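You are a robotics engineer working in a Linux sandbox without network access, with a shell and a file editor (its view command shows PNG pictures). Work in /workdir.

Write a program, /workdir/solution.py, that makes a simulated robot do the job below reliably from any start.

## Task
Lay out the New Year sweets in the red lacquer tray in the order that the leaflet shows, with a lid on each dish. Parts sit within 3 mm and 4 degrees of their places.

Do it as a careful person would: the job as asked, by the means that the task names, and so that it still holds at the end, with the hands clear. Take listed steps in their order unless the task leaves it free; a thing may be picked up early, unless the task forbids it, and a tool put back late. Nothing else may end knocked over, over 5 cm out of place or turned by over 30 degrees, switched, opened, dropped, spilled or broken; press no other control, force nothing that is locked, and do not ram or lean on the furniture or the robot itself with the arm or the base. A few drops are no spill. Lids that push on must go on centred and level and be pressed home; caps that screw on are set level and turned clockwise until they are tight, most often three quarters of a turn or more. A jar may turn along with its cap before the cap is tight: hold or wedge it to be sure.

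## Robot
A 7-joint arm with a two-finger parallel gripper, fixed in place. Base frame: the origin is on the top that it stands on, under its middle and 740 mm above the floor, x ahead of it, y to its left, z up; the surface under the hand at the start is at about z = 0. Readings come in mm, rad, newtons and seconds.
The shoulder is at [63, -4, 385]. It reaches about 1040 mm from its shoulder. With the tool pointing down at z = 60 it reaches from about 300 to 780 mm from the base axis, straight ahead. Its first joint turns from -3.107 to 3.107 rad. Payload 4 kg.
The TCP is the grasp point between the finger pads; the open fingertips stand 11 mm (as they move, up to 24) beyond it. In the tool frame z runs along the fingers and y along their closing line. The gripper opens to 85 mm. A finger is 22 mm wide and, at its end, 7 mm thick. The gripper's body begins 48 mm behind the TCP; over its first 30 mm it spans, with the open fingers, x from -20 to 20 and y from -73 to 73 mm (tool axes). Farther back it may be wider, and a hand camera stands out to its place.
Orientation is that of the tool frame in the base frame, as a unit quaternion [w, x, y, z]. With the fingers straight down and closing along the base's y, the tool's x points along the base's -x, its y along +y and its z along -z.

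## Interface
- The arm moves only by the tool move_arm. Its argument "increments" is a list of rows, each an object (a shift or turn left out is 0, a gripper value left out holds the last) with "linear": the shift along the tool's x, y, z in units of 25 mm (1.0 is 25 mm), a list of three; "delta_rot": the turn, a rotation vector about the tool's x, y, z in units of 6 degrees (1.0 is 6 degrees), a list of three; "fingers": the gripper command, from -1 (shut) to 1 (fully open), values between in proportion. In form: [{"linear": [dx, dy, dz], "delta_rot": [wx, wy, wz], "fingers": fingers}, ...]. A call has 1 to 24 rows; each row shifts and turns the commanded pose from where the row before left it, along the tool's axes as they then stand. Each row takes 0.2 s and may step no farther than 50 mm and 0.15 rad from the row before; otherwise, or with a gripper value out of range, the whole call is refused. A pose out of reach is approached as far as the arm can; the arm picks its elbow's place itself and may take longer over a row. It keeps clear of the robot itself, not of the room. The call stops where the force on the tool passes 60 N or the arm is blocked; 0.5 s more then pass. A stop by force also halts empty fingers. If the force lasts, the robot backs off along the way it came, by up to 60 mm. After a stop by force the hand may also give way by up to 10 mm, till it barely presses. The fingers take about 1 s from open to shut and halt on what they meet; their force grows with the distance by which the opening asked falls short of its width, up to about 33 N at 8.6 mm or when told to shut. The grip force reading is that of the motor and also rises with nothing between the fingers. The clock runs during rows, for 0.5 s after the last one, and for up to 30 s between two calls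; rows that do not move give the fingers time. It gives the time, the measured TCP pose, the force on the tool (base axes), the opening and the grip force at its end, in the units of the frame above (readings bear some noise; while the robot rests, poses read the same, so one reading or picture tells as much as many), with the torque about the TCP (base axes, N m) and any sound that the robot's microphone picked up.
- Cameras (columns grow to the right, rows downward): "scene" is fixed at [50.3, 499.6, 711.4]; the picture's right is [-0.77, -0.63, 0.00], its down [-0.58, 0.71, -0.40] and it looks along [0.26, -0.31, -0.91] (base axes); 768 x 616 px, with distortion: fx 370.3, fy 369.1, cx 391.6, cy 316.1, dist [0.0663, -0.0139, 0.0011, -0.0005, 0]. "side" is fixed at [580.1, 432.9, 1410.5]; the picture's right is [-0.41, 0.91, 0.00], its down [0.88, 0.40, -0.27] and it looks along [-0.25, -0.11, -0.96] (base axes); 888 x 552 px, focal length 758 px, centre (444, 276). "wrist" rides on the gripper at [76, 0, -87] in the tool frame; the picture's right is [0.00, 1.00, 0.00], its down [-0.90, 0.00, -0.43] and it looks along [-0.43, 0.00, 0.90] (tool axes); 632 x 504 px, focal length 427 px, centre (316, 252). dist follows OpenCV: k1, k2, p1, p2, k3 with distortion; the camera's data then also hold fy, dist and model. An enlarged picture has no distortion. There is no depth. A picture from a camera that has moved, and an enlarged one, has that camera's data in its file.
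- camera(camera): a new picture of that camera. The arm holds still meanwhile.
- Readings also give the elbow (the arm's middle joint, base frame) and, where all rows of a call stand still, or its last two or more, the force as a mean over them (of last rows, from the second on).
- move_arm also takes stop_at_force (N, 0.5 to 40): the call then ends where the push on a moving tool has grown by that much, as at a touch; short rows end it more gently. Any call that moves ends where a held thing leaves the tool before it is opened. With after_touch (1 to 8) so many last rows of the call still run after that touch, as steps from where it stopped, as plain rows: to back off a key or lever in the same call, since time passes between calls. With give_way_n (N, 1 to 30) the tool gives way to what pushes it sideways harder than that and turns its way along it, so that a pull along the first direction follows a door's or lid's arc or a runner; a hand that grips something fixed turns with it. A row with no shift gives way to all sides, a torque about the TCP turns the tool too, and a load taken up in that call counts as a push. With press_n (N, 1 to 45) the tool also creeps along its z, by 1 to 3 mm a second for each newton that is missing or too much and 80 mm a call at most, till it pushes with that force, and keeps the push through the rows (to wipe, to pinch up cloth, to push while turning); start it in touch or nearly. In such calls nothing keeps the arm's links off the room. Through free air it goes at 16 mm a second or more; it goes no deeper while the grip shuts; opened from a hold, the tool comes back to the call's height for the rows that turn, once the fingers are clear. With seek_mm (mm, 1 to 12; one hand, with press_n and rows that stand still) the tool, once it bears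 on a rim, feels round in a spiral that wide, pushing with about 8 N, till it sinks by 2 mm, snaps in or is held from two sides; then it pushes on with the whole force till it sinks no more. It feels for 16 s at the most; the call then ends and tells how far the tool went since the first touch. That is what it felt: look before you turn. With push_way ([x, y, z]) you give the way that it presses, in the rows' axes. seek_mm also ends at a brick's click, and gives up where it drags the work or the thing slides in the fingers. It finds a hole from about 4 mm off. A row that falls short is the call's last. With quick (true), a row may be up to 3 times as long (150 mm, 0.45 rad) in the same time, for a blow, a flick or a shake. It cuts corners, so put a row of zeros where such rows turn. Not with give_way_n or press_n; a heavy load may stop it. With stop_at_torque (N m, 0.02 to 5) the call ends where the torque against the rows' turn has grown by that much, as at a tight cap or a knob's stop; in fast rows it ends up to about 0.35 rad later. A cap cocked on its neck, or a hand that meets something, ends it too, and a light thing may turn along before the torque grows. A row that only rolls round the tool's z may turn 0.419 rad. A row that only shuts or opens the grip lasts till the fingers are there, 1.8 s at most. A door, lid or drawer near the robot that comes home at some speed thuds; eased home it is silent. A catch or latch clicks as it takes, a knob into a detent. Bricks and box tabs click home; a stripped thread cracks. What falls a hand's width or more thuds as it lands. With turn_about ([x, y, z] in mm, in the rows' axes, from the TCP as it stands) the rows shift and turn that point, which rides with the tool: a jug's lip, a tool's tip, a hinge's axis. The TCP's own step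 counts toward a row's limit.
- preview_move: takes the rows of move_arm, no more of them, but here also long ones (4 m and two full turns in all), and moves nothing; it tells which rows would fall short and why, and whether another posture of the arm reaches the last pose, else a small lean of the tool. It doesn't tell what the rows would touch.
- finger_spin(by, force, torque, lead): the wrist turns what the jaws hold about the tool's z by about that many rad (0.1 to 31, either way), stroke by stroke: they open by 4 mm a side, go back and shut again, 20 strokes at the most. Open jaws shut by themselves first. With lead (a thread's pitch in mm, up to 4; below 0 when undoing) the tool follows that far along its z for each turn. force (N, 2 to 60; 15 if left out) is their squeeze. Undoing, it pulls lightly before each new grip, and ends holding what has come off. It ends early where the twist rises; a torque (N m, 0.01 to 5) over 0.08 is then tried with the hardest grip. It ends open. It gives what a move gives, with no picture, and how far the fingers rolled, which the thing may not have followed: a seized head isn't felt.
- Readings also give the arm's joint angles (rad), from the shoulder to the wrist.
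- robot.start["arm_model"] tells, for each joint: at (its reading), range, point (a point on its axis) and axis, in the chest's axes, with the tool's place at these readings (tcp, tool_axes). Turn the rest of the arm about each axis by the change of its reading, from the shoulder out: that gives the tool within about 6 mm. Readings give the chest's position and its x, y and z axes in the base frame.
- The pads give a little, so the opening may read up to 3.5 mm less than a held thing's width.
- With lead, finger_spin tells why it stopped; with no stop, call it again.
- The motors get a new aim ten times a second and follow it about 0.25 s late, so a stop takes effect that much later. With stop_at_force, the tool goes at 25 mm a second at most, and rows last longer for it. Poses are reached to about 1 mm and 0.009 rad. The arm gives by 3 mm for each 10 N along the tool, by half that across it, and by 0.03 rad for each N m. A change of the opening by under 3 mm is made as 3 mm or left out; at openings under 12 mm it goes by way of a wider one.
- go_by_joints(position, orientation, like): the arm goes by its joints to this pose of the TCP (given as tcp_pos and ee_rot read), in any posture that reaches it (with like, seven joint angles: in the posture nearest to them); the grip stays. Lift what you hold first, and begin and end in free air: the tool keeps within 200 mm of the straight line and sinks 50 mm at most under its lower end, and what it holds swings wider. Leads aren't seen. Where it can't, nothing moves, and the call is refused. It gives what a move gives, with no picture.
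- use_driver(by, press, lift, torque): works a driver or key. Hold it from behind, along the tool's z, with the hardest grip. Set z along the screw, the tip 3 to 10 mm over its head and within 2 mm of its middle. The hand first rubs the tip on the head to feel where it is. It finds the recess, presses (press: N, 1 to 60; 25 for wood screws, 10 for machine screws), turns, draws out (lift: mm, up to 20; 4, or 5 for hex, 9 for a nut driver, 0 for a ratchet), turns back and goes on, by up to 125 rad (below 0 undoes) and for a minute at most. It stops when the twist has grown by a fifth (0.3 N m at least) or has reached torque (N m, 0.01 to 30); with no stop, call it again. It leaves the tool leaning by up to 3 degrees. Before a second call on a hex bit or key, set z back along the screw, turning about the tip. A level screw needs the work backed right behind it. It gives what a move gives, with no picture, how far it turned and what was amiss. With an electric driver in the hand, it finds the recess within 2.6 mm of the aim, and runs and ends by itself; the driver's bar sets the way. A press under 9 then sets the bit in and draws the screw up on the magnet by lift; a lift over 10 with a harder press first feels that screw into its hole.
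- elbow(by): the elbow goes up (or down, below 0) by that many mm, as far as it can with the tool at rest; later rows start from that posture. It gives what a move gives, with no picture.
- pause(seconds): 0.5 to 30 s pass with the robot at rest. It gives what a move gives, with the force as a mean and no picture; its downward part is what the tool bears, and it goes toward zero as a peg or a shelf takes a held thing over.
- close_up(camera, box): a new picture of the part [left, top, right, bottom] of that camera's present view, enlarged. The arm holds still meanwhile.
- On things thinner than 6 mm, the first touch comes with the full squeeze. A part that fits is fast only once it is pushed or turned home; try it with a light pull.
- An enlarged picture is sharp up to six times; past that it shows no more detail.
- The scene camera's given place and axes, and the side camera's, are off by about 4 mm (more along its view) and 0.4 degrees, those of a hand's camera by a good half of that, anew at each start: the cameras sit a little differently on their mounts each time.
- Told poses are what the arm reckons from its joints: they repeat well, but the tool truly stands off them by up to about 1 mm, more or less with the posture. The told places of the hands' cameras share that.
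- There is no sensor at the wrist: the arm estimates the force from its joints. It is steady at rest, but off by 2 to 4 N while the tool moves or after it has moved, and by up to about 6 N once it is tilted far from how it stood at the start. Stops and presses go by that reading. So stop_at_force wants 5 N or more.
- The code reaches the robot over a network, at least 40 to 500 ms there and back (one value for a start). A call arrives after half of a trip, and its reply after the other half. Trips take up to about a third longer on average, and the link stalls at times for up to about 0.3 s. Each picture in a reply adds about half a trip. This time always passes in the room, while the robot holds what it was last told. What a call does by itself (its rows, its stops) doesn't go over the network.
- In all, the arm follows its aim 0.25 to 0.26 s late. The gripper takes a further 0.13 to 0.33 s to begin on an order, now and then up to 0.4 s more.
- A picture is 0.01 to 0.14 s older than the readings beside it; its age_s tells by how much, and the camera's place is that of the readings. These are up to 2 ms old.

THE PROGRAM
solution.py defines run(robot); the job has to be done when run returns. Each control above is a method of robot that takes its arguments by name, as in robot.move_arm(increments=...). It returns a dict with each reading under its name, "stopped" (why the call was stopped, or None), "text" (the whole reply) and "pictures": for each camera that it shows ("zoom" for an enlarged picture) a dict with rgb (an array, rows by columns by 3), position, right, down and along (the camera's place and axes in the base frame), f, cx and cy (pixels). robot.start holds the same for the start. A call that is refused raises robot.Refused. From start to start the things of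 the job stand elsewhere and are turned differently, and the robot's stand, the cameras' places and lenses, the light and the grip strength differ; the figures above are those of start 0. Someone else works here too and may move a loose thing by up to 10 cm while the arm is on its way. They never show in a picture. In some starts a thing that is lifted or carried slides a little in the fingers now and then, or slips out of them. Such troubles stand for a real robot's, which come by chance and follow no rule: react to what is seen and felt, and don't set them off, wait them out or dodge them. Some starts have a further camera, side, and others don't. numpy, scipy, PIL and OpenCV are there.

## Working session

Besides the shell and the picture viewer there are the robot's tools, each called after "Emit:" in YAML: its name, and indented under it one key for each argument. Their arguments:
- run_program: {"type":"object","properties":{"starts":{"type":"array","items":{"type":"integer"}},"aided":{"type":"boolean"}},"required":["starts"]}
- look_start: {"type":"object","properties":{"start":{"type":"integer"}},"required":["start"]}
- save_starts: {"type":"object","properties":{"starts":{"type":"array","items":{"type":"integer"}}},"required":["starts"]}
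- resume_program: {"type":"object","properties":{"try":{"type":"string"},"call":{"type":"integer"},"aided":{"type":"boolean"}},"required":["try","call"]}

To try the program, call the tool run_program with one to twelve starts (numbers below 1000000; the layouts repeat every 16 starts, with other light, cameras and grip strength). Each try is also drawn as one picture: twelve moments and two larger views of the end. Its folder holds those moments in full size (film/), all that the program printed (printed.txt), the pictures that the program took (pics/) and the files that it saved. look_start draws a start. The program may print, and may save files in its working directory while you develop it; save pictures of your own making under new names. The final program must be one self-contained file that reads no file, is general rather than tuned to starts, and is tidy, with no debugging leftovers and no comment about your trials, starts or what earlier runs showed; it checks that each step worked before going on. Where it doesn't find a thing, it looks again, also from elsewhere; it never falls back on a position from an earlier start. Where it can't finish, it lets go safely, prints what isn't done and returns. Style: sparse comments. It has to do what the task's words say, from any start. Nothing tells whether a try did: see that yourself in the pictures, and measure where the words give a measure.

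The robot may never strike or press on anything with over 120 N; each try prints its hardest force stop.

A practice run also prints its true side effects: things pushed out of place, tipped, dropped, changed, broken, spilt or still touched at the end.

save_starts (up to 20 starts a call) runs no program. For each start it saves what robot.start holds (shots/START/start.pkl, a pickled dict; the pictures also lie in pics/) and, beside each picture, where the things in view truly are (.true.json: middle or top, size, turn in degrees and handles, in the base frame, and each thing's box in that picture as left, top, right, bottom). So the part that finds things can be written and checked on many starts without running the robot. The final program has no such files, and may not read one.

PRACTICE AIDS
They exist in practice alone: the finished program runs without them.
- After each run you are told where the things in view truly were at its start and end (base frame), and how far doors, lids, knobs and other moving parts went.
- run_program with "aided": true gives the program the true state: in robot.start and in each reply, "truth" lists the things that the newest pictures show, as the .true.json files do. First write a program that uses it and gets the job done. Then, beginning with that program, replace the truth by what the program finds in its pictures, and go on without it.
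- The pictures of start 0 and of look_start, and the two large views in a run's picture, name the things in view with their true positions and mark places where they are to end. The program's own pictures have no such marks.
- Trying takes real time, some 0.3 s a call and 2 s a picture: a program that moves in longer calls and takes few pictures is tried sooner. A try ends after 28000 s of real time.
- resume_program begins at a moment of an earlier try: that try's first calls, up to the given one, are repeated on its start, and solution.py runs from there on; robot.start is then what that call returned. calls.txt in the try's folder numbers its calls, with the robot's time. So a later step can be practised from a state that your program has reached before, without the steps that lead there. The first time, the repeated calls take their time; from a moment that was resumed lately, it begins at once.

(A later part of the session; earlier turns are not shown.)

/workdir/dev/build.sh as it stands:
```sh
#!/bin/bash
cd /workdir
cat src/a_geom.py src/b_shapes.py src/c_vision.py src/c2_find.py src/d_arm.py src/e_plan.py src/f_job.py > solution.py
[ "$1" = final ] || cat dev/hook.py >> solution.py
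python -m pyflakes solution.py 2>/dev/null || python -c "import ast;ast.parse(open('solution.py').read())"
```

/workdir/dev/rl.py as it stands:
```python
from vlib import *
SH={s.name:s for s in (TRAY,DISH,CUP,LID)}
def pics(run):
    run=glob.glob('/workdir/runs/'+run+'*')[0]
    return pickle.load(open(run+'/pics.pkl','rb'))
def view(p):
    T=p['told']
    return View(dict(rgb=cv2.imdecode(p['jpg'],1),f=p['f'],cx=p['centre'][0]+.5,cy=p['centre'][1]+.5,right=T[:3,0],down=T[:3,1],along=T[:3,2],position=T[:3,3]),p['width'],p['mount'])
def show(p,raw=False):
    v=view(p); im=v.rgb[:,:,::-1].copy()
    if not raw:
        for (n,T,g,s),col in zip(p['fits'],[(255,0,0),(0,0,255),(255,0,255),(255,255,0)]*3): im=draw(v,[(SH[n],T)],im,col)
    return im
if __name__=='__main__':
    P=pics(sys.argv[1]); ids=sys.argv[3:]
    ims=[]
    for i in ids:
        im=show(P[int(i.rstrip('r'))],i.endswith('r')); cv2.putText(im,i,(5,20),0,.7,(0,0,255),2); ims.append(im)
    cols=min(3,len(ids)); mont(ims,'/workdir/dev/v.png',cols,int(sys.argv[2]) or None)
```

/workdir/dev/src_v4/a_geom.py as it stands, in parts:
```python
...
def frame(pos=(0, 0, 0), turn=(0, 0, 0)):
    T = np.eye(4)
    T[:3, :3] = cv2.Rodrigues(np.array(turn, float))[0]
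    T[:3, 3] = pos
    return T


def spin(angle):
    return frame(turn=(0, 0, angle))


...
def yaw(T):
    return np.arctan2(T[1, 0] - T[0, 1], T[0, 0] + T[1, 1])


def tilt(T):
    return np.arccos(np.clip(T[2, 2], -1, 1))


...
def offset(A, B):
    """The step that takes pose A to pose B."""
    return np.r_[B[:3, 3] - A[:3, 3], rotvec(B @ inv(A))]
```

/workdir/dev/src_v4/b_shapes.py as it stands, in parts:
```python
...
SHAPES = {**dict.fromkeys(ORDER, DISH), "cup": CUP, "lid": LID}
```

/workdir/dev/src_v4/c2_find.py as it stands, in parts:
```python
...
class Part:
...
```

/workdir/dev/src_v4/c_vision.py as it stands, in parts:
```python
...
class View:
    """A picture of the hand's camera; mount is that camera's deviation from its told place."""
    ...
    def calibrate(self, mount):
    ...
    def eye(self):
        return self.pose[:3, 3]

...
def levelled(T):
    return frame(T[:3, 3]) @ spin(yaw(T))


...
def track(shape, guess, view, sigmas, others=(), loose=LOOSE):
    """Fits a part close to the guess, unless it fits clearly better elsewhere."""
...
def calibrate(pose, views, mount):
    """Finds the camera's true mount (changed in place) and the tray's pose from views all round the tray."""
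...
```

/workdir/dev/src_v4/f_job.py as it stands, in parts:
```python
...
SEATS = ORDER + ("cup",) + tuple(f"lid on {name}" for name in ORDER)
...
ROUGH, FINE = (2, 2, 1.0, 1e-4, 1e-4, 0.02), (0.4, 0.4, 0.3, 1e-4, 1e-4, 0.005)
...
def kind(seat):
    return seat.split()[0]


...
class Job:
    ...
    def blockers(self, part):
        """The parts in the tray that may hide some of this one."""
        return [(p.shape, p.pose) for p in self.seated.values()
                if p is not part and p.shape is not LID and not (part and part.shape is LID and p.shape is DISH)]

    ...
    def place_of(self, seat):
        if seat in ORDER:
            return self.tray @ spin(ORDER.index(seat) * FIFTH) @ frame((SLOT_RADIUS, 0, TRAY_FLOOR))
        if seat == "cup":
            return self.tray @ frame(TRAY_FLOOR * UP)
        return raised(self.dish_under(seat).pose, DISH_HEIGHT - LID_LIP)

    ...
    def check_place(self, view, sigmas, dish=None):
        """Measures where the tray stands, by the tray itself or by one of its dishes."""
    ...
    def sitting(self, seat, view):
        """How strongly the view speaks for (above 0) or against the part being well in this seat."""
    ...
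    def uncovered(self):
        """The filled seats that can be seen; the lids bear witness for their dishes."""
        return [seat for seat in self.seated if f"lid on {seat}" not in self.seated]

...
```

Emit:
run_program:
  starts: [304,305,306,307,308,309,310,311]

```text
start 304: the program ran to its end; ended at 559 s after 334 calls; force stops 0; side effects: none; picture: runs/024_start304/film.png
truly, at the start (base frame, mm): red lacquer tray middle [307.0, 270.0, 10.0], turned -97.0 degrees; white sweet dish middle [194.0, 659.0, 25.0], turned 179.0 degrees; clear petal lid middle [420.0, 78.0, 20.0], turned -50.0 degrees; orange sweet dish middle [319.0, 676.0, 25.0], turned 109.0 degrees; clear petal lid middle [401.0, -39.0, 20.0], turned 99.0 degrees; green sweet dish middle [241.0, 545.0, 25.0], turned -82.0 degrees; clear petal lid middle [358.0, -134.0, 20.0], turned -92.0 degrees; yellow sweet dish middle [353.0, 444.0, 25.0], turned -76.0 degrees; clear petal lid middle [217.0, 41.0, 20.0], turned -102.0 degrees; blue sweet dish middle [374.0, 564.0, 25.0], turned -82.0 degrees; clear petal lid middle [231.0, -75.0, 20.0], turned 55.0 degrees; gold lotus seed cup middle [253.0, 458.0, 39.0], turned -82.0 degrees; sweet dish board middle [307.0, 555.0, 4.0], turned -82.0 degrees; sweet tray leaflet middle [564.0, 427.0, 133.0], turned -90.0 degrees
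truly, at the end (base frame, mm): red lacquer tray middle [307.0, 270.0, 10.0], turned -97.0 degrees; white sweet dish middle [245.0, 278.0, 27.0], turned 173.0 degrees; clear petal lid middle [245.0, 279.0, 50.0], turned 173.0 degrees; orange sweet dish middle [282.0, 213.0, 27.0], turned -114.0 degrees; clear petal lid middle [283.0, 214.0, 50.0], turned -114.0 degrees; green sweet dish middle [354.0, 228.0, 27.0], turned -43.0 degrees; clear petal lid middle [296.0, 334.0, 50.0], turned 101.0 degrees; yellow sweet dish middle [362.0, 303.0, 27.0], turned 29.0 degrees; clear petal lid middle [355.0, 228.0, 50.0], turned -43.0 degrees; blue sweet dish middle [295.0, 333.0, 27.0], turned 102.0 degrees; clear petal lid middle [363.0, 303.0, 50.0], turned 29.0 degrees; gold lotus seed cup middle [307.0, 271.0, 41.0], turned -103.0 degrees; sweet tray leaflet middle [564.0, 427.0, 133.0], turned -90.0 degrees; sweet dish board middle [307.0, 555.0, 4.0], turned -82.0 degrees; dish lid board middle [294.0, -44.0, 4.0], turned -92.0 degrees
All is in place.

start 305: the program ran to its end; ended at 616 s after 331 calls; force stops 0; side effects: none; picture: runs/024_start305/film.png
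truly, at the start (base frame, mm): red lacquer tray middle [345.0, -116.0, 10.0], turned -38.0 degrees; white sweet dish middle [534.0, 255.0, 25.0], turned -136.0 degrees; clear petal lid middle [258.0, -293.0, 19.0], turned -10.0 degrees; orange sweet dish middle [640.0, 122.0, 25.0], turned -141.0 degrees; clear petal lid middle [151.0, -376.0, 20.0], turned -138.0 degrees; green sweet dish middle [487.0, 170.0, 25.0], turned -141.0 degrees; clear petal lid middle [86.0, -435.0, 20.0], turned -138.0 degrees; yellow sweet dish middle [498.0, -7.0, 25.0], turned -6.0 degrees; clear petal lid middle [126.0, -218.0, 20.0], turned -138.0 degrees; blue sweet dish middle [572.0, 66.0, 25.0], turned -141.0 degrees; clear petal lid middle [25.0, -292.0, 20.0], turned 36.0 degrees; gold lotus seed cup middle [397.0, 93.0, 39.0], turned -27.0 degrees; dish lid board middle [106.0, -327.0, 4.0], turned -138.0 degrees; sweet tray leaflet middle [614.0, -181.0, 133.0], turned -133.0 degrees
truly, at the end (base frame, mm): red lacquer tray middle [345.0, -116.0, 10.0], turned -38.0 degrees; white sweet dish middle [286.0, -94.0, 27.0], turned 160.0 degrees; clear petal lid middle [306.0, -164.0, 50.0], turned -129.0 degrees; orange sweet dish middle [306.0, -165.0, 27.0], turned -128.0 degrees; clear petal lid middle [285.0, -94.0, 50.0], turned 160.0 degrees; green sweet dish middle [380.0, -169.0, 27.0], turned -56.0 degrees; clear petal lid middle [347.0, -52.0, 50.0], turned 87.0 degrees; yellow sweet dish middle [406.0, -98.0, 27.0], turned 16.0 degrees; clear petal lid middle [380.0, -168.0, 50.0], turned -56.0 degrees; blue sweet dish middle [348.0, -53.0, 27.0], turned 87.0 degrees; clear petal lid middle [405.0, -97.0, 50.0], turned 16.0 degrees; gold lotus seed cup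 middle [344.0, -116.0, 41.0], turned -63.0 degrees; sweet tray leaflet middle [614.0, -181.0, 133.0], turned -133.0 degrees; dish lid board middle [106.0, -327.0, 4.0], turned -138.0 degrees; sweet dish board middle [530.0, 118.0, 4.0], turned -141.0 degrees
All is in place.

start 306: the program ran to its end; ended at 643 s after 353 calls; force stops 0; side effects: none; picture: runs/024_start306/film.png
truly, at the start (base frame, mm): red lacquer tray middle [331.0, 265.0, 10.0], turned -85.0 degrees; white sweet dish middle [239.0, 658.0, 25.0], turned 125.0 degrees; clear petal lid middle [386.0, 79.0, 17.0], turned 118.0 degrees; orange sweet dish middle [397.0, 693.0, 23.0], turned -66.0 degrees; clear petal lid middle [389.0, -62.0, 20.0], turned -90.0 degrees; green sweet dish middle [255.0, 550.0, 25.0], turned -90.0 degrees; clear petal lid middle [389.0, -150.0, 20.0], turned -90.0 degrees; yellow sweet dish middle [363.0, 466.0, 25.0], turned 91.0 degrees; clear petal lid middle [231.0, 61.0, 20.0], turned -107.0 degrees; blue sweet dish middle [389.0, 550.0, 25.0], turned -90.0 degrees; clear petal lid middle [269.0, -116.0, 20.0], turned -94.0 degrees; gold lotus seed cup middle [185.0, 435.0, 37.0], turned 49.0 degrees; dish lid board middle [322.0, -62.0, 4.0], turned -90.0 degrees; sweet tray leaflet middle [570.0, 401.0, 133.0], turned -90.0 degrees
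truly, at the end (base frame, mm): red lacquer tray middle [331.0, 265.0, 10.0], turned -85.0 degrees; white sweet dish middle [269.0, 259.0, 27.0], turned -175.0 degrees; clear petal lid middle [270.0, 260.0, 50.0], turned -175.0 degrees; orange sweet dish middle [317.0, 203.0, 27.0], turned -103.0 degrees; clear petal lid middle [379.0, 305.0, 50.0], turned 40.0 degrees; green sweet dish middle [386.0, 232.0, 27.0], turned -31.0 degrees; clear petal lid middle [307.0, 324.0, 50.0], turned 113.0 degrees; yellow sweet dish middle [379.0, 306.0, 27.0], turned 40.0 degrees; clear petal lid middle [385.0, 232.0, 50.0], turned -31.0 degrees; blue sweet dish middle [307.0, 324.0, 27.0], turned 113.0 degrees; clear petal lid middle [317.0, 203.0, 50.0], turned -103.0 degrees; gold lotus seed cup middle [331.0, 265.0, 41.0], turned 5.0 degrees; sweet tray leaflet middle [570.0, 401.0, 133.0], turned -90.0 degrees; dish lid board middle [322.0, -62.0, 4.0], turned -90.0 degrees; sweet dish board middle [322.0, 550.0, 4.0], turned -90.0 degrees
Trying again: the yellow dish is not where it was
All is in place.

start 307: the program ran to its end; ended at 543 s after 335 calls; force stops 0; side effects: none; picture: runs/024_start307/film.png
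truly, at the start (base frame, mm): red lacquer tray middle [396.0, -32.0, 10.0], turned -150.0 degrees; white sweet dish middle [627.0, 348.0, 24.0], turned 3.0 degrees; clear petal lid middle [347.0, -255.0, 20.0], turned -110.0 degrees; orange sweet dish middle [706.0, 244.0, 25.0], turned -90.0 degrees; clear petal lid middle [238.0, -330.0, 20.0], turned 48.0 degrees; green sweet dish middle [569.0, 209.0, 25.0], turned -135.0 degrees; clear petal lid middle [197.0, -418.0, 20.0], turned -138.0 degrees; yellow sweet dish middle [602.0, 52.0, 25.0], turned -135.0 degrees; clear petal lid middle [215.0, -136.0, 20.0], turned -169.0 degrees; blue sweet dish middle [664.0, 114.0, 25.0], turned -135.0 degrees; clear petal lid middle [107.0, -267.0, 20.0], turned -12.0 degrees; gold lotus seed cup middle [530.0, 134.0, 39.0], turned -154.0 degrees; sweet tray leaflet middle [719.0, -86.0, 133.0], turned -135.0 degrees; sweet dish board middle [617.0, 161.0, 4.0], turned -135.0 degrees
truly, at the end (base frame, mm): red lacquer tray middle [396.0, -32.0, 10.0], turned -150.0 degrees; white sweet dish middle [366.0, 24.0, 27.0], turned 120.0 degrees; clear petal lid middle [455.0, -57.0, 50.0], turned -24.0 degrees; orange sweet dish middle [335.0, -44.0, 27.0], turned -169.0 degrees; clear petal lid middle [336.0, -44.0, 50.0], turned -169.0 degrees; green sweet dish middle [390.0, -94.0, 27.0], turned -96.0 degrees; clear petal lid middle [391.0, -94.0, 50.0], turned -96.0 degrees; yellow sweet dish middle [454.0, -57.0, 27.0], turned -24.0 degrees; clear petal lid middle [366.0, 24.0, 50.0], turned 120.0 degrees; blue sweet dish middle [439.0, 16.0, 27.0], turned 48.0 degrees; clear petal lid middle [440.0, 16.0, 50.0], turned 48.0 degrees; gold lotus seed cup middle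 [397.0, -31.0, 41.0], turned -169.0 degrees; sweet tray leaflet middle [719.0, -86.0, 133.0], turned -135.0 degrees; sweet dish board middle [617.0, 161.0, 4.0], turned -135.0 degrees; dish lid board middle [184.0, -272.0, 4.0], turned -135.0 degrees
All is in place.

start 308: the program ran to its end; ended at 642 s after 368 calls; force stops 0; side effects: none; picture: runs/024_start308/film.png
truly, at the start (base frame, mm): red lacquer tray middle [279.0, 191.0, 10.0], turned 74.0 degrees; white sweet dish middle [136.0, 577.0, 24.0], turned -176.0 degrees; clear petal lid middle [401.0, 1.0, 19.0], turned -104.0 degrees; orange sweet dish middle [359.0, 616.0, 24.0], turned -88.0 degrees; clear petal lid middle [344.0, -122.0, 20.0], turned -91.0 degrees; green sweet dish middle [134.0, 462.0, 24.0], turned -71.0 degrees; clear petal lid middle [336.0, -194.0, 20.0], turned -91.0 degrees; yellow sweet dish middle [300.0, 391.0, 25.0], turned -67.0 degrees; clear petal lid middle [210.0, -1.0, 20.0], turned 100.0 degrees; blue sweet dish middle [334.0, 480.0, 25.0], turned -90.0 degrees; clear petal lid middle [176.0, -123.0, 20.0], turned -59.0 degrees; gold lotus seed cup middle [244.0, 580.0, 39.0], turned 125.0 degrees; sweet tray leaflet middle [525.0, 370.0, 133.0], turned -90.0 degrees; sweet dish board middle [267.0, 480.0, 4.0], turned -90.0 degrees
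truly, at the end (base frame, mm): red lacquer tray middle [279.0, 191.0, 10.0], turned 74.0 degrees; white sweet dish middle [220.0, 170.0, 27.0], turned -160.0 degrees; clear petal lid middle [314.0, 246.0, 50.0], turned 56.0 degrees; orange sweet dish middle [281.0, 130.0, 27.0], turned -88.0 degrees; clear petal lid middle [339.0, 175.0, 50.0], turned -16.0 degrees; green sweet dish middle [339.0, 175.0, 27.0], turned -16.0 degrees; clear petal lid middle [281.0, 130.0, 50.0], turned -88.0 degrees; yellow sweet dish middle [314.0, 245.0, 27.0], turned 56.0 degrees; clear petal lid middle [220.0, 171.0, 50.0], turned -159.0 degrees; blue sweet dish middle [240.0, 242.0, 27.0], turned 128.0 degrees; clear petal lid middle [239.0, 242.0, 50.0], turned 128.0 degrees; gold lotus seed cup middle [279.0, 192.0, 41.0], turned 101.0 degrees; sweet tray leaflet middle [525.0, 370.0, 133.0], turned -90.0 degrees; dish lid board middle [270.0, -105.0, 4.0], turned -91.0 degrees; sweet dish board middle [267.0, 480.0, 4.0], turned -90.0 degrees
All is in place.

start 309: the program ran to its end; ended at 534 s after 330 calls; force stops 0; side effects: none; picture: runs/024_start309/film.png
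truly, at the start (base frame, mm): red lacquer tray middle [300.0, 276.0, 10.0], turned -96.0 degrees; white sweet dish middle [204.0, 653.0, 25.0], turned 64.0 degrees; clear petal lid middle [382.0, 69.0, 20.0], turned 151.0 degrees; orange sweet dish middle [367.0, 654.0, 25.0], turned -96.0 degrees; clear petal lid middle [389.0, -62.0, 20.0], turned -90.0 degrees; green sweet dish middle [231.0, 557.0, 25.0], turned -97.0 degrees; clear petal lid middle [389.0, -150.0, 20.0], turned -90.0 degrees; yellow sweet dish middle [354.0, 454.0, 25.0], turned -97.0 degrees; clear petal lid middle [262.0, 49.0, 20.0], turned 145.0 degrees; blue sweet dish middle [353.0, 543.0, 25.0], turned 98.0 degrees; clear petal lid middle [254.0, -82.0, 20.0], turned -172.0 degrees; gold lotus seed cup middle [187.0, 458.0, 39.0], turned -143.0 degrees; sweet tray leaflet middle [560.0, 363.0, 133.0], turned -93.0 degrees; sweet dish board middle [298.0, 549.0, 4.0], turned -97.0 degrees
truly, at the end (base frame, mm): red lacquer tray middle [300.0, 276.0, 10.0], turned -96.0 degrees; white sweet dish middle [237.0, 281.0, 27.0], turned 174.0 degrees; clear petal lid middle [347.0, 232.0, 50.0], turned -42.0 degrees; orange sweet dish middle [274.0, 217.0, 27.0], turned -114.0 degrees; clear petal lid middle [355.0, 307.0, 50.0], turned 30.0 degrees; green sweet dish middle [347.0, 233.0, 27.0], turned -42.0 degrees; clear petal lid middle [274.0, 217.0, 50.0], turned -114.0 degrees; yellow sweet dish middle [354.0, 307.0, 27.0], turned 30.0 degrees; clear petal lid middle [286.0, 336.0, 50.0], turned 103.0 degrees; blue sweet dish middle [286.0, 336.0, 27.0], turned 103.0 degrees; clear petal lid middle [237.0, 280.0, 50.0], turned 174.0 degrees; gold lotus seed cup middle [299.0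, 275.0, 41.0], turned -164.0 degrees; sweet tray leaflet middle [560.0, 363.0, 133.0], turned -93.0 degrees; sweet dish board middle [298.0, 549.0, 4.0], turned -97.0 degrees; dish lid board middle [322.0, -62.0, 4.0], turned -90.0 degrees
All is in place.

start 310: the program ran to its end; ended at 712 s after 342 calls; force stops 0; side effects: none; picture: runs/024_start310/film.png
truly, at the start (base frame, mm): red lacquer tray middle [358.0, -48.0, 10.0], turned 128.0 degrees; white sweet dish middle [638.0, 282.0, 25.0], turned -61.0 degrees; clear petal lid middle [300.0, -257.0, 20.0], turned -137.0 degrees; orange sweet dish middle [762.0, 190.0, 25.0], turned 121.0 degrees; clear petal lid middle [236.0, -318.0, 20.0], turned -137.0 degrees; green sweet dish middle [558.0, 208.0, 25.0], turned 51.0 degrees; clear petal lid middle [61.0, -260.0, 20.0], turned 33.0 degrees; yellow sweet dish middle [553.0, 37.0, 25.0], turned -102.0 degrees; clear petal lid middle [207.0, -138.0, 20.0], turned 28.0 degrees; blue sweet dish middle [662.0, 111.0, 25.0], turned -131.0 degrees; clear petal lid middle [144.0, -220.0, 20.0], turned -137.0 degrees; gold lotus seed cup middle [503.0, 133.0, 39.0], turned -131.0 degrees; sweet tray leaflet middle [711.0, -102.0, 133.0], turned -134.0 degrees; dish lid board middle [190.0, -269.0, 4.0], turned -137.0 degrees; sweet dish board middle [611.0, 155.0, 4.0], turned -131.0 degrees
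truly, at the end (base frame, mm): red lacquer tray middle [358.0, -48.0, 10.0], turned 128.0 degrees; white sweet dish middle [337.0, 10.0, 27.0], turned 110.0 degrees; clear petal lid middle [411.0, -85.0, 50.0], turned -33.0 degrees; orange sweet dish middle [295.0, -51.0, 27.0], turned -178.0 degrees; clear petal lid middle [295.0, -52.0, 50.0], turned -178.0 degrees; green sweet dish middle [340.0, -110.0, 27.0], turned -106.0 degrees; clear petal lid middle [340.0, -111.0, 50.0], turned -106.0 degrees; yellow sweet dish middle [411.0, -84.0, 27.0], turned -34.0 degrees; clear petal lid middle [337.0, 10.0, 50.0], turned 110.0 degrees; blue sweet dish middle [408.0, -10.0, 27.0], turned 38.0 degrees; clear petal lid middle [407.0, -11.0, 50.0], turned 38.0 degrees; gold lotus seed cup middle [358.0, -49.0, 41.0], turned -155.0 degrees; dish lid board middle [190.0, -269.0, 4.0], turned -137.0 degrees; sweet tray leaflet middle [711.0, -102.0, 133.0], turned -134.0 degrees; sweet dish board middle [611.0, 155.0, 4.0], turned -131.0 degrees
All is in place.

start 311: the program ran to its end; ended at 1327 s after 592 calls; force stops 0; side effects: none; picture: runs/024_start311/film.png
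truly, at the start (base frame, mm): red lacquer tray middle [315.0, 192.0, 10.0], turned -94.0 degrees; white sweet dish middle [250.0, 641.0, 23.0], turned 55.0 degrees; clear petal lid middle [358.0, -5.0, 20.0], turned 168.0 degrees; orange sweet dish middle [409.0, 608.0, 25.0], turned 105.0 degrees; clear petal lid middle [389.0, -112.0, 20.0], turned -90.0 degrees; green sweet dish middle [255.0, 500.0, 25.0], turned -90.0 degrees; clear petal lid middle [389.0, -200.0, 20.0], turned -90.0 degrees; yellow sweet dish middle [389.0, 412.0, 25.0], turned -90.0 degrees; clear petal lid middle [248.0, 16.0, 20.0], turned 98.0 degrees; blue sweet dish middle [389.0, 500.0, 25.0], turned -90.0 degrees; clear petal lid middle [243.0, -158.0, 20.0], turned 147.0 degrees; gold lotus seed cup middle [284.0, 408.0, 39.0], turned -94.0 degrees; sweet dish board middle [322.0, 500.0, 4.0], turned -90.0 degrees
truly, at the end (base frame, mm): red lacquer tray middle [315.0, 192.0, 10.0], turned -94.0 degrees; white sweet dish middle [252.0, 197.0, 27.0], turned 177.0 degrees; clear petal lid middle [299.0, 253.0, 50.0], turned 103.0 degrees; orange sweet dish middle [291.0, 133.0, 27.0], turned -111.0 degrees; clear petal lid middle [368.0, 225.0, 50.0], turned 32.0 degrees; green sweet dish middle [364.0, 151.0, 27.0], turned -39.0 degrees; clear petal lid middle [251.0, 197.0, 50.0], turned 177.0 degrees; yellow sweet dish middle [368.0, 225.0, 27.0], turned 32.0 degrees; clear petal lid middle [365.0, 151.0, 50.0], turned -38.0 degrees; blue sweet dish middle [298.0, 253.0, 27.0], turned 104.0 degrees; clear petal lid middle [291.0, 133.0, 50.0], turned -111.0 degrees; gold lotus seed cup middle [316.0, 193.0, 41.0], turned -113.0 degrees; sweet tray leaflet middle [561.0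, 342.0, 133.0], turned -91.0 degrees; dish lid board middle [322.0, -112.0, 4.0], turned -90.0 degrees; sweet dish board middle [322.0, 500.0, 4.0], turned -90.0 degrees
Trying again: the lid on white dish does not sit right
Trying again: stopped in row 4: the force on the tool changed by as much as was asked; the commanded pose now lies on the row's line, as far along as the tool got
Trying again: stopped in row 3: the force on the tool changed by as much as was asked; the commanded pose now lies on the row's line, as far along as the tool got
Trying again: stopped in row 4: the force on the tool changed by as much as was asked; the commanded pose now lies on the row's line, as far along as the tool got
Trying again: stopped in row 4: the force on the tool changed by as much as was asked; the commanded pose now lies on the row's line, as far along as the tool got
All is in place.
```

```bash
cd /workdir && md5sum solution.py && ls runs/024_start311 runs/024_start311/film && ls runs/024_start311/pics | wc -l && ls runs/024_start311/pics | tail -5 && head -c 1500 runs/024_start311/calls.txt; echo; cat runs/024_start311/printed.txt | cut -c1-200
```

```text
2b3075020ccf4cf0a75a5330c5cf3cc1  solution.py
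runs/024_start311:
calls.txt
film
film.png
pics
printed.txt
solution.py

runs/024_start311/film:
00_0s.png
01_35s.png
02_105s.png
03_155s.png
04_225s.png
05_314s.png
06_431s.png
07_597s.png
08_837s.png
09_987s.png
10_1177s.png
11_1327s.png
294
640_wrist.png
643_wrist.json
643_wrist.png
647_wrist.json
647_wrist.png
1 0.9 s move_arm
2 2.4 s move_arm
3 4.3 s move_arm
4 4.7 s camera
5 6.6 s move_arm
6 6.9 s camera
7 8.9 s move_arm
8 10.0 s elbow
9 10.3 s camera
10 12.3 s move_arm
11 13.4 s elbow
12 13.7 s camera
13 15.7 s move_arm
14 16.8 s elbow
15 17.2 s camera
16 19.3 s move_arm
17 20.4 s elbow
18 20.8 s camera
19 22.9 s move_arm
20 24.0 s elbow
21 24.3 s camera
22 26.2 s move_arm
23 28.0 s elbow
24 28.3 s camera
25 30.4 s move_arm
26 31.6 s elbow
27 32.0 s camera
28 34.0 s move_arm
29 35.1 s elbow
30 35.5 s camera
31 37.6 s move_arm
32 38.7 s elbow
33 39.0 s camera
34 41.0 s move_arm
35 42.6 s elbow
36 43.0 s camera
37 45.0 s move_arm
38 46.1 s elbow
39 46.4 s camera
40 48.6 s elbow
41 54.0 s move_arm
42 54.4 s camera
43 58.7 s move_arm
44 59.0 s camera
45 63.5 s move_arm
46 65.1 s elbow
47 65.5 s camera
48 97.1 s elbow
49 101.0 s move_arm
50 101.3 s camera
51 105.5 s move_arm
52 105.8 s camera
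53 107.8 s move_arm
54 110.0 s move_arm
55 111.7 s move_arm
56 113.5 s move_arm
57 113.9 s camera
58 115.8 s move_arm
59 121.3 s move_arm
60 122.5 s elbow
61 122.7 s camera
62 125.0 s move_arm
63 126.8 s move_arm
64 127.1 s camera
65 128.8 s move_arm
66 130.1 s move_arm
67 131.3 s move_arm
68 134.0 s move_arm
69 135.5 s move_arm
70 137.3 s move_arm
71 138.7 s move_arm
72 139.1 s camera
73 140.6 s elbow
74 145.3 s move_arm
75 147.7 s elbow
76 148.1 s camera
77 152.2 s move_arm
78 152.5 s camera
79 155.0 s move_arm
80 157.2 s move_arm
81 158.8 s move_arm
82 160.7 s move_arm
83 161.0 s camera
84 16
Trying again: the lid on white dish does not sit right
Trying again: stopped in row 4: the force on the tool changed by as much as was asked; the commanded pose now lies on the row's line, as far along as the tool got
Trying again: stopped in row 3: the force on the tool changed by as much as was asked; the commanded pose now lies on the row's line, as far along as the tool got
Trying again: stopped in row 4: the force on the tool changed by as much as was asked; the commanded pose now lies on the row's line, as far along as the tool got
Trying again: stopped in row 4: the force on the tool changed by as much as was asked; the commanded pose now lies on the row's line, as far along as the tool got
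All is in place.
```

View /workdir/runs/024_start311/film.png

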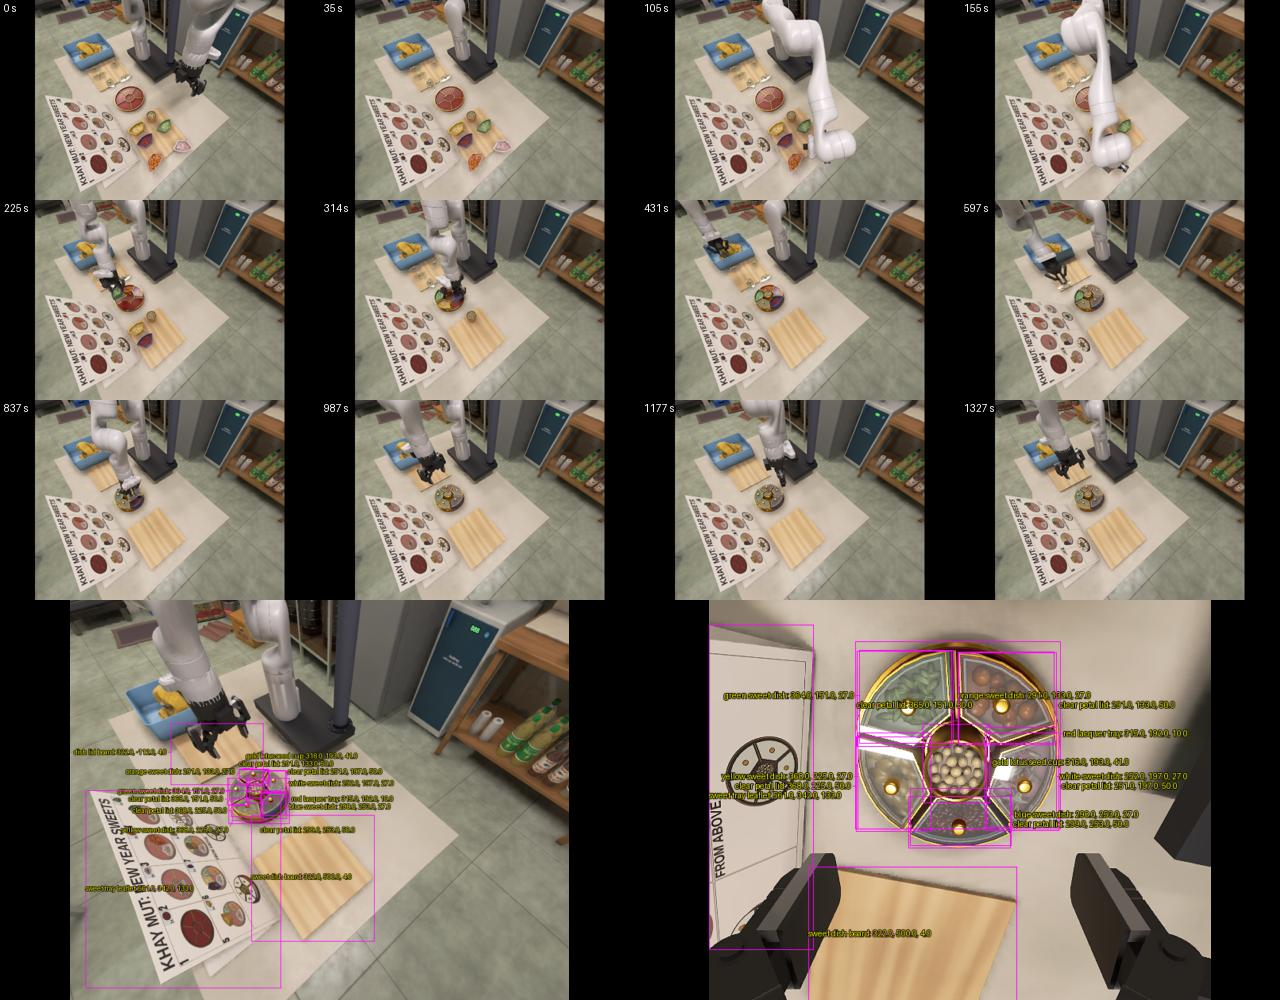

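```bash
cd /workdir/runs/024_start311 && awk '$2>560' calls.txt | grep -n camera | awk '{printf "%s@%s ", $1,$2}' | sed 's/[0-9]*://g'; echo; ls pics/*.png | xargs -n1 basename | tr '\n' ' ' | sed 's/_wrist.png//g'; echo; cat pics/647_wrist.json
```

```text
306@561.9 310@573.9 312@581.1 317@589.2 322@601.3 325@607.0 334@620.9 337@626.8 346@639.9 349@645.7 357@657.6 363@678.9 365@683.6 368@689.9 376@715.6 378@720.2 381@726.4 384@753.9 386@758.5 389@764.9 393@800.7 395@805.6 400@814.2 405@823.4 408@828.5 419@851.1 421@855.7 424@861.9 427@895.8 429@900.6 434@909.1 439@918.5 442@923.9 453@947.0 455@951.7 458@958.5 461@990.4 463@995.3 468@1003.2 471@1009.1 474@1014.7 485@1036.0 487@1040.7 490@1047.1 494@1086.0 496@1092.6 501@1104.2 503@1108.7 506@1114.3 521@1140.8 523@1145.5 526@1151.7 531@1187.5 536@1201.7 538@1208.4 540@1213.4 545@1224.6 548@1228.3 551@1234.4 559@1246.7 561@1249.9 563@1256.9 568@1268.2 571@1272.1 574@1276.8 582@1289.5 585@1294.5 588@1300.7 591@1307.8 
000_scene.png 000_side.png 000 004 007 010 014 017 021 024 028 032 035 039 043 047 051 053 057 061 064 070 075 078 088 093 095 101 108 112 121 126 128 134 139 143 152 156 159 164 170 173 182 184 186 192 198 201 210 213 215 221 226 229 238 243 245 250 255 258 266 270 272 277 282 285 293 298 300 305 309 313 321 323 325 331 335 338 347 351 353 358 364 367 376 379 389 392 400 407 409 412 421 423 426 430 432 435 440 442 447 452 455 467 469 472 476 478 483 488 491 503 505 508 512 514 519 522 525 536 539 542 546 548 554 556 559 574 576 579 585 590 592 594 599 602 605 614 616 618 623 626 629 637 640 643 647 
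{"position": [337.3, 95.5, 251.0], "right": [-0.9744, -0.2246, 0.0008], "down": [-0.202, 0.8781, 0.4339], "along": [-0.0981, 0.4226, -0.901], "f": 426.6, "cx": 316.0, "cy": 252.0, "age_s": 0.049}
```

```bash
cd /workdir && cat > dev/pm.py <<'EOF'
import sys,glob,cv2,numpy as np,json
run=glob.glob('/workdir/runs/'+sys.argv[1]+'*')[0]; W=int(sys.argv[2]); cols=int(sys.argv[3])
ims=[]
for i in sys.argv[4:]:
    im=cv2.imread(f'{run}/pics/{int(i):03d}_wrist.png'); im=cv2.resize(im,(W,int(W*504/632)),interpolation=cv2.INTER_AREA); cv2.putText(im,i,(5,22),0,.8,(0,0,255),2); ims.append(im)
while len(ims)%cols: ims.append(ims[0]*0)
cv2.imwrite('/workdir/dev/v.png',np.vstack([np.hstack(ims[k:k+cols]) for k in range(0,len(ims),cols)]))
EOF
python dev/pm.py 024_start311 400 4 389 392 400 407 409 412 421 423 426 440 442 447 452 455 467 469
```

```text
(no output)
```

View /workdir/dev/v.png

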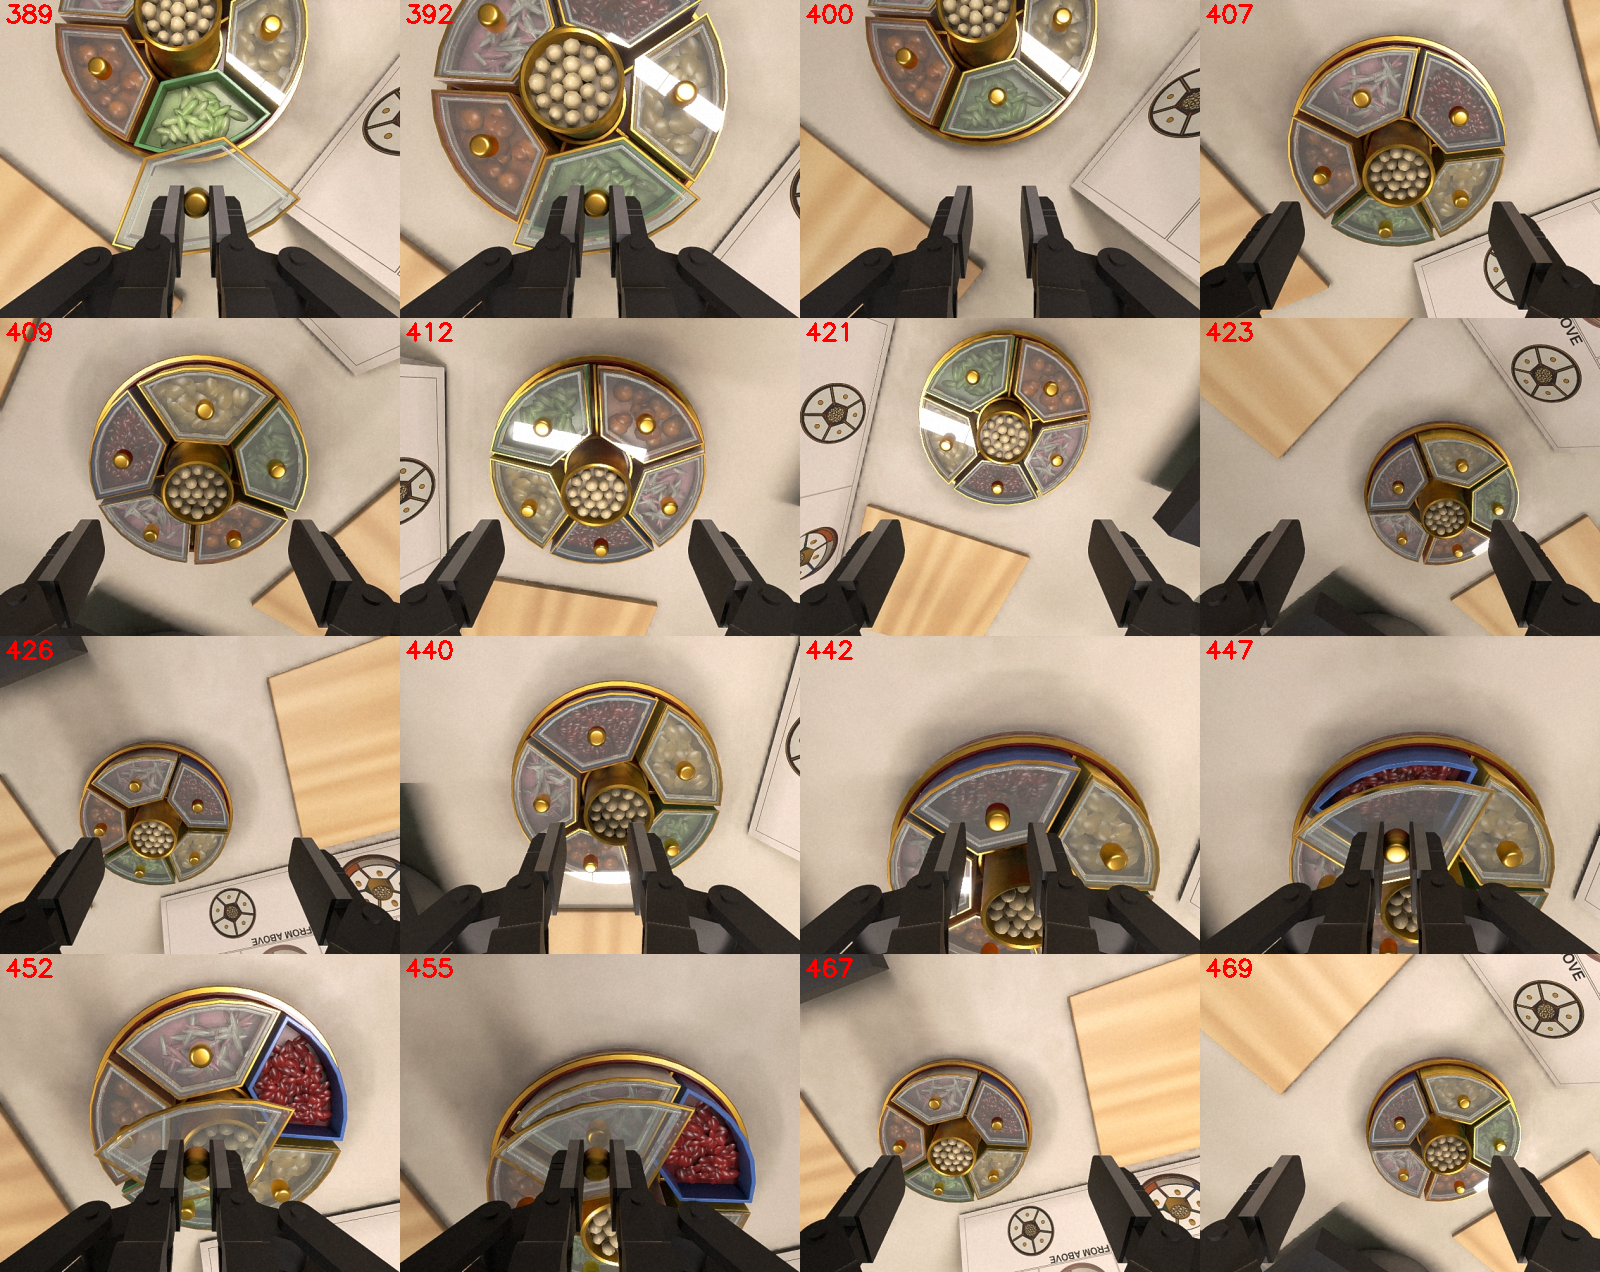

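```bash
cd /workdir && cat dev/vlib.py | head -40; cat > dev/x1.py <<'EOF'
from rl import *
import json
np.set_printoptions(precision=2, suppress=True, linewidth=200)
def load(run,i,width,mount):
    d=json.load(open(f'/workdir/runs/{run}/pics/{i:03d}_wrist.json')); d['rgb']=cv2.imread(f'/workdir/runs/{run}/pics/{i:03d}_wrist.png')[:,:,::-1].copy()
    return View({k:(np.array(v) if isinstance(v,list) else v) for k,v in d.items()},width,mount)
def P(T): return np.r_[T[:3, 3], np.degrees(yaw(T)), np.degrees(tilt(T))]
if __name__=='__main__':
    run='024_start311'; mount=np.eye(4)
    V=[load(run,i,85,mount) for i in (47,51,53)]
    tray=frame((315,192,0))@spin(np.radians(176.5))
    f=calibrate(tray,V,mount); print(f.score,P(f.pose),offset(np.eye(4),mount)*[1,1,1,57,57,57])
    class R: start=dict(ee_rot=[0,0,1,0],tcp_pos=[0,0,0])
    for ids in ((407,409,412),(640,643,647)):
        J=Job(R); J.mount=mount; J.tray=levelled(f.pose)
        for s in SEATS: J.seated[s]=Part(kind(s),SHAPES[kind(s)],J.place_of(s))
        for i in ids:
            v=load(run,i,85,mount); t0=J.tray
            J.check_place(v,ROUGH); print(i,'tray',P(J.tray),offset(t0,J.tray))
            for s in J.uncovered():
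                p=J.seated[s]; place=J.place_of(s)
                fd=track(p.shape, place, v, (1.5, 1.5, 0.7, 0.003, 0.003, 0.03), J.blockers(p))
                print('   ',s,round(fd.score,2),offset(place,fd.pose)*[1,1,1,57,57,57],round(J.sitting(s,v),2))
EOF
cd dev && python x1.py
```

```text
import sys, pickle, glob, time
sys.path.insert(0,'/workdir/dev')
from mont import mont
from truth import truth
exec(''.join(open('/workdir/src/'+f).read() for f in ('a_geom.py','b_shapes.py','c_vision.py','c2_find.py','d_arm.py')).replace('        pull = np.c_','        self.rows, self.str = rows, weight\n        pull = np.c_'))
np.set_printoptions(precision=2,suppress=True,linewidth=200)
RUNS=sorted(glob.glob('/workdir/runs/006_start*'))+['/workdir/runs/005_start4']
def shape_of(n): return TRAY if 'lacq' in n else CUP if 'cup' in n else LID if n.endswith('lid') else DISH if n.endswith('dish') else None
def load(run):
    L=pickle.load(open(run+'/log.pkl','rb')); M=np.eye(4); T={}
    for t,r in L:
        for x in r['truth']:
            if shape_of(x['name']): T[(x['name'],*x['centre'][:2])]=x
    return [(t,View(r['pictures']['wrist'],85.1,M)) for t,r in L],list(T.values()),M
def tpose(x): return frame(np.array(x['centre'])-UP*shape_of(x['name']).height/2)@spin(np.radians(x['yaw']))
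def perr(T,x):
    sh=shape_of(x['name']); c=apply(T,UP*sh.height/2)
    return np.r_[c-x['centre'],np.degrees(wrap(yaw(T)-np.radians(x['yaw']),sh.period)) if sh.period else 0,np.degrees(tilt(T))-x['tilt']]
def draw(v,items,im=None,col=(255,0,0)):
    im=v.rgb[:,:,::-1].copy() if im is None else im
    for sh,T in items:
        rows=sh.edges(apply(inv(T),v.eye)); P=apply(T,rows[:,:3])
        for p,ok in zip(v.project(P),v.shows(P)):
            if np.abs(p).max()<3000: cv2.circle(im,tuple(int(a*16) for a in p),12,col if ok else (0,255,0),-1,cv2.LINE_AA,4)
    return im
0.94457155 [315.   191.9   -0.   176.27   0.  ] [ 1.15 -1.24 -0.77  0.07  0.05  0.  ]Traceback (most recent call last):
  File "/workdir/dev/x1.py", line 15, in <module>
    J=Job(R); J.mount=mount; J.tray=levelled(f.pose)
      ^^^
NameError: name 'Job' is not defined
```

```bash
cd /workdir/dev && sed -i "s/'d_arm.py'))/'d_arm.py','e_plan.py','f_job.py'))/" vlib.py && python x1.py
```

```text
0.94457155 [315.   191.9   -0.   176.27   0.  ] [ 1.15 -1.24 -0.77  0.07  0.05  0.  ]
407 tray [315.28 191.65  -0.01 176.27   0.  ] [ 0.28 -0.25 -0.01  0.    0.   -0.  ]
    cup 0.74 [ 0.57  0.93  0.01 -0.01  0.    0.  ] 0.28
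    lid on white 0.85 [-0.09  0.94 -2.39  0.29  0.17  0.09] 0.29
    lid on orange 0.82 [-0.59  0.16 -0.07  0.    0.    0.19] 0.26
    lid on green 0.84 [ 2.03 -0.08 -1.24 -0.32 -0.28  1.82] 0.28
    lid on yellow 0.74 [-0.64 -0.13 -0.15 -0.    0.    0.23] 0.18
    lid on blue 0.74 [-0.83  0.58 -0.06 -0.   -0.    0.18] 0.18
409 tray [314.86 191.78  -0.   176.13   0.  ] [-0.44  0.18  0.02  0.    0.   -0.  ]
    cup 0.78 [ 0.41  0.82 -0.06 -0.01  0.    0.  ] 0.32
    lid on white 0.89 [ 0.43  1.12 -0.17 -0.   -0.   -0.12] 0.33
    lid on orange 0.84 [ 0.18 -0.13 -0.03  0.    0.    0.24] 0.28
    lid on green 0.85 [ 2.37  0.44 -0.49 -0.1  -0.01  2.32] 0.29
    lid on yellow 0.87 [ 0.02  0.41 -2.   -1.32 -0.29  0.54] 0.31
    lid on blue 0.96 [-0.29  0.66 -0.06  0.   -0.01  0.42] 0.4
412 tray [315.24 192.23   0.02 176.16   0.  ] [ 0.42  0.41 -0.    0.    0.    0.  ]
    cup 0.75 [ 0.83  0.53  0.05 -0.01  0.01  0.  ] 0.29
    lid on white 0.9 [ 0.52  0.3  -0.11 -0.   -0.    0.13] 0.34
    lid on orange 0.64 [ 0.06 -0.63 -0.07  0.   -0.    0.12] 0.08
    lid on green 0.78 [ 2.28 -0.07 -1.95  0.02  0.41  2.3 ] 0.22
    lid on yellow 0.65 [ 0.14 -0.29 -0.05  0.   -0.   -0.08] 0.09
    lid on blue 0.9 [-0.31 -0.13 -0.07 -0.   -0.    0.3 ] 0.34
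640 tray [315.33 191.53  -0.01 176.27   0.  ] [ 0.34 -0.37 -0.01  0.    0.    0.  ]
    cup 0.77 [ 0.58  0.86  0.01 -0.01  0.01  0.  ] 0.31
    lid on white 0.8 [-0.47  0.71 -1.89  0.56  0.19  1.14] 0.24
    lid on orange 0.85 [-0.6   0.03 -0.06  0.    0.    0.19] 0.29
    lid on green 0.84 [ 2.   -0.07 -0.91 -0.21 -0.15  1.83] 0.28
    lid on yellow 0.73 [-0.53 -0.12 -0.13 -0.    0.    0.27] 0.17
    lid on blue 0.78 [-0.43  0.52 -0.09 -0.    0.   -0.61] 0.22
643 tray [314.79 191.9   -0.01 176.26   0.  ] [-0.56  0.43  0.01  0.    0.   -0.  ]
    cup 0.78 [ 0.35  0.84 -0.06 -0.01  0.    0.  ] 0.31
    lid on white 0.93 [ 0.11  0.92 -0.1   0.   -0.    0.27] 0.37
    lid on orange 0.86 [-0.19 -0.03 -0.   -0.   -0.    0.05] 0.3
    lid on green 0.86 [ 2.16  0.33 -0.28 -0.11 -0.28  2.12] 0.3
    lid on yellow 0.76 [ 0.52  0.11 -0.08  0.   -0.   -0.14] 0.2
    lid on blue 0.92 [ 0.37  0.73 -0.1   0.   -0.   -0.64] 0.36
647 tray [315.2  192.36   0.   176.3    0.  ] [ 0.47  0.4  -0.01  0.    0.    0.  ]
    cup 0.74 [ 0.97  0.5   0.04 -0.01  0.01  0.  ] 0.28
    lid on white 0.81 [ 0.37  0.18 -0.1  -0.   -0.    0.35] 0.25
    lid on orange 0.73 [ 0.04 -0.62 -0.07  0.   -0.    0.16] 0.17
    lid on green 0.8 [ 2.29 -0.29 -1.52 -0.06 -0.02  1.98] 0.24
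    lid on yellow 0.69 [ 0.21 -0.37 -0.06  0.   -0.   -0.13] 0.13
    lid on blue 0.81 [ 0.32 -0.17 -0.09 -0.    0.   -0.43] 0.25
```

```bash
cd /workdir && dev/build.sh
```

```text
(no output)
```

Emit:
run_program:
  starts: [311]

```text
start 311: the program ran to its end; ended at 678 s after 353 calls; force stops 0; side effects: none; picture: runs/025_start311/film.png
truly, at the start (base frame, mm): red lacquer tray middle [315.0, 192.0, 10.0], turned -94.0 degrees; white sweet dish middle [250.0, 641.0, 23.0], turned 55.0 degrees; clear petal lid middle [358.0, -5.0, 20.0], turned 168.0 degrees; orange sweet dish middle [409.0, 608.0, 25.0], turned 105.0 degrees; clear petal lid middle [389.0, -112.0, 20.0], turned -90.0 degrees; green sweet dish middle [255.0, 500.0, 25.0], turned -90.0 degrees; clear petal lid middle [389.0, -200.0, 20.0], turned -90.0 degrees; yellow sweet dish middle [389.0, 412.0, 25.0], turned -90.0 degrees; clear petal lid middle [248.0, 16.0, 20.0], turned 98.0 degrees; blue sweet dish middle [389.0, 500.0, 25.0], turned -90.0 degrees; clear petal lid middle [243.0, -158.0, 20.0], turned 147.0 degrees; gold lotus seed cup middle [284.0, 408.0, 39.0], turned -94.0 degrees; sweet dish board middle [322.0, 500.0, 4.0], turned -90.0 degrees
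truly, at the end (base frame, mm): red lacquer tray middle [315.0, 192.0, 10.0], turned -94.0 degrees; white sweet dish middle [252.0, 196.0, 27.0], turned 176.0 degrees; clear petal lid middle [299.0, 254.0, 50.0], turned 104.0 degrees; orange sweet dish middle [291.0, 134.0, 27.0], turned -112.0 degrees; clear petal lid middle [291.0, 134.0, 50.0], turned -111.0 degrees; green sweet dish middle [364.0, 151.0, 27.0], turned -39.0 degrees; clear petal lid middle [364.0, 151.0, 50.0], turned -39.0 degrees; yellow sweet dish middle [369.0, 225.0, 27.0], turned 32.0 degrees; clear petal lid middle [252.0, 196.0, 50.0], turned 176.0 degrees; blue sweet dish middle [299.0, 253.0, 27.0], turned 104.0 degrees; clear petal lid middle [369.0, 225.0, 50.0], turned 32.0 degrees; gold lotus seed cup middle [314.0, 191.0, 41.0], turned -113.0 degrees; sweet tray leaflet middle [561.0, 342.0, 133.0], turned -91.0 degrees; sweet dish board middle [322.0, 500.0, 4.0], turned -90.0 degrees; dish lid board middle [322.0, -112.0, 4.0], turned -90.0 degrees
All is in place.
```

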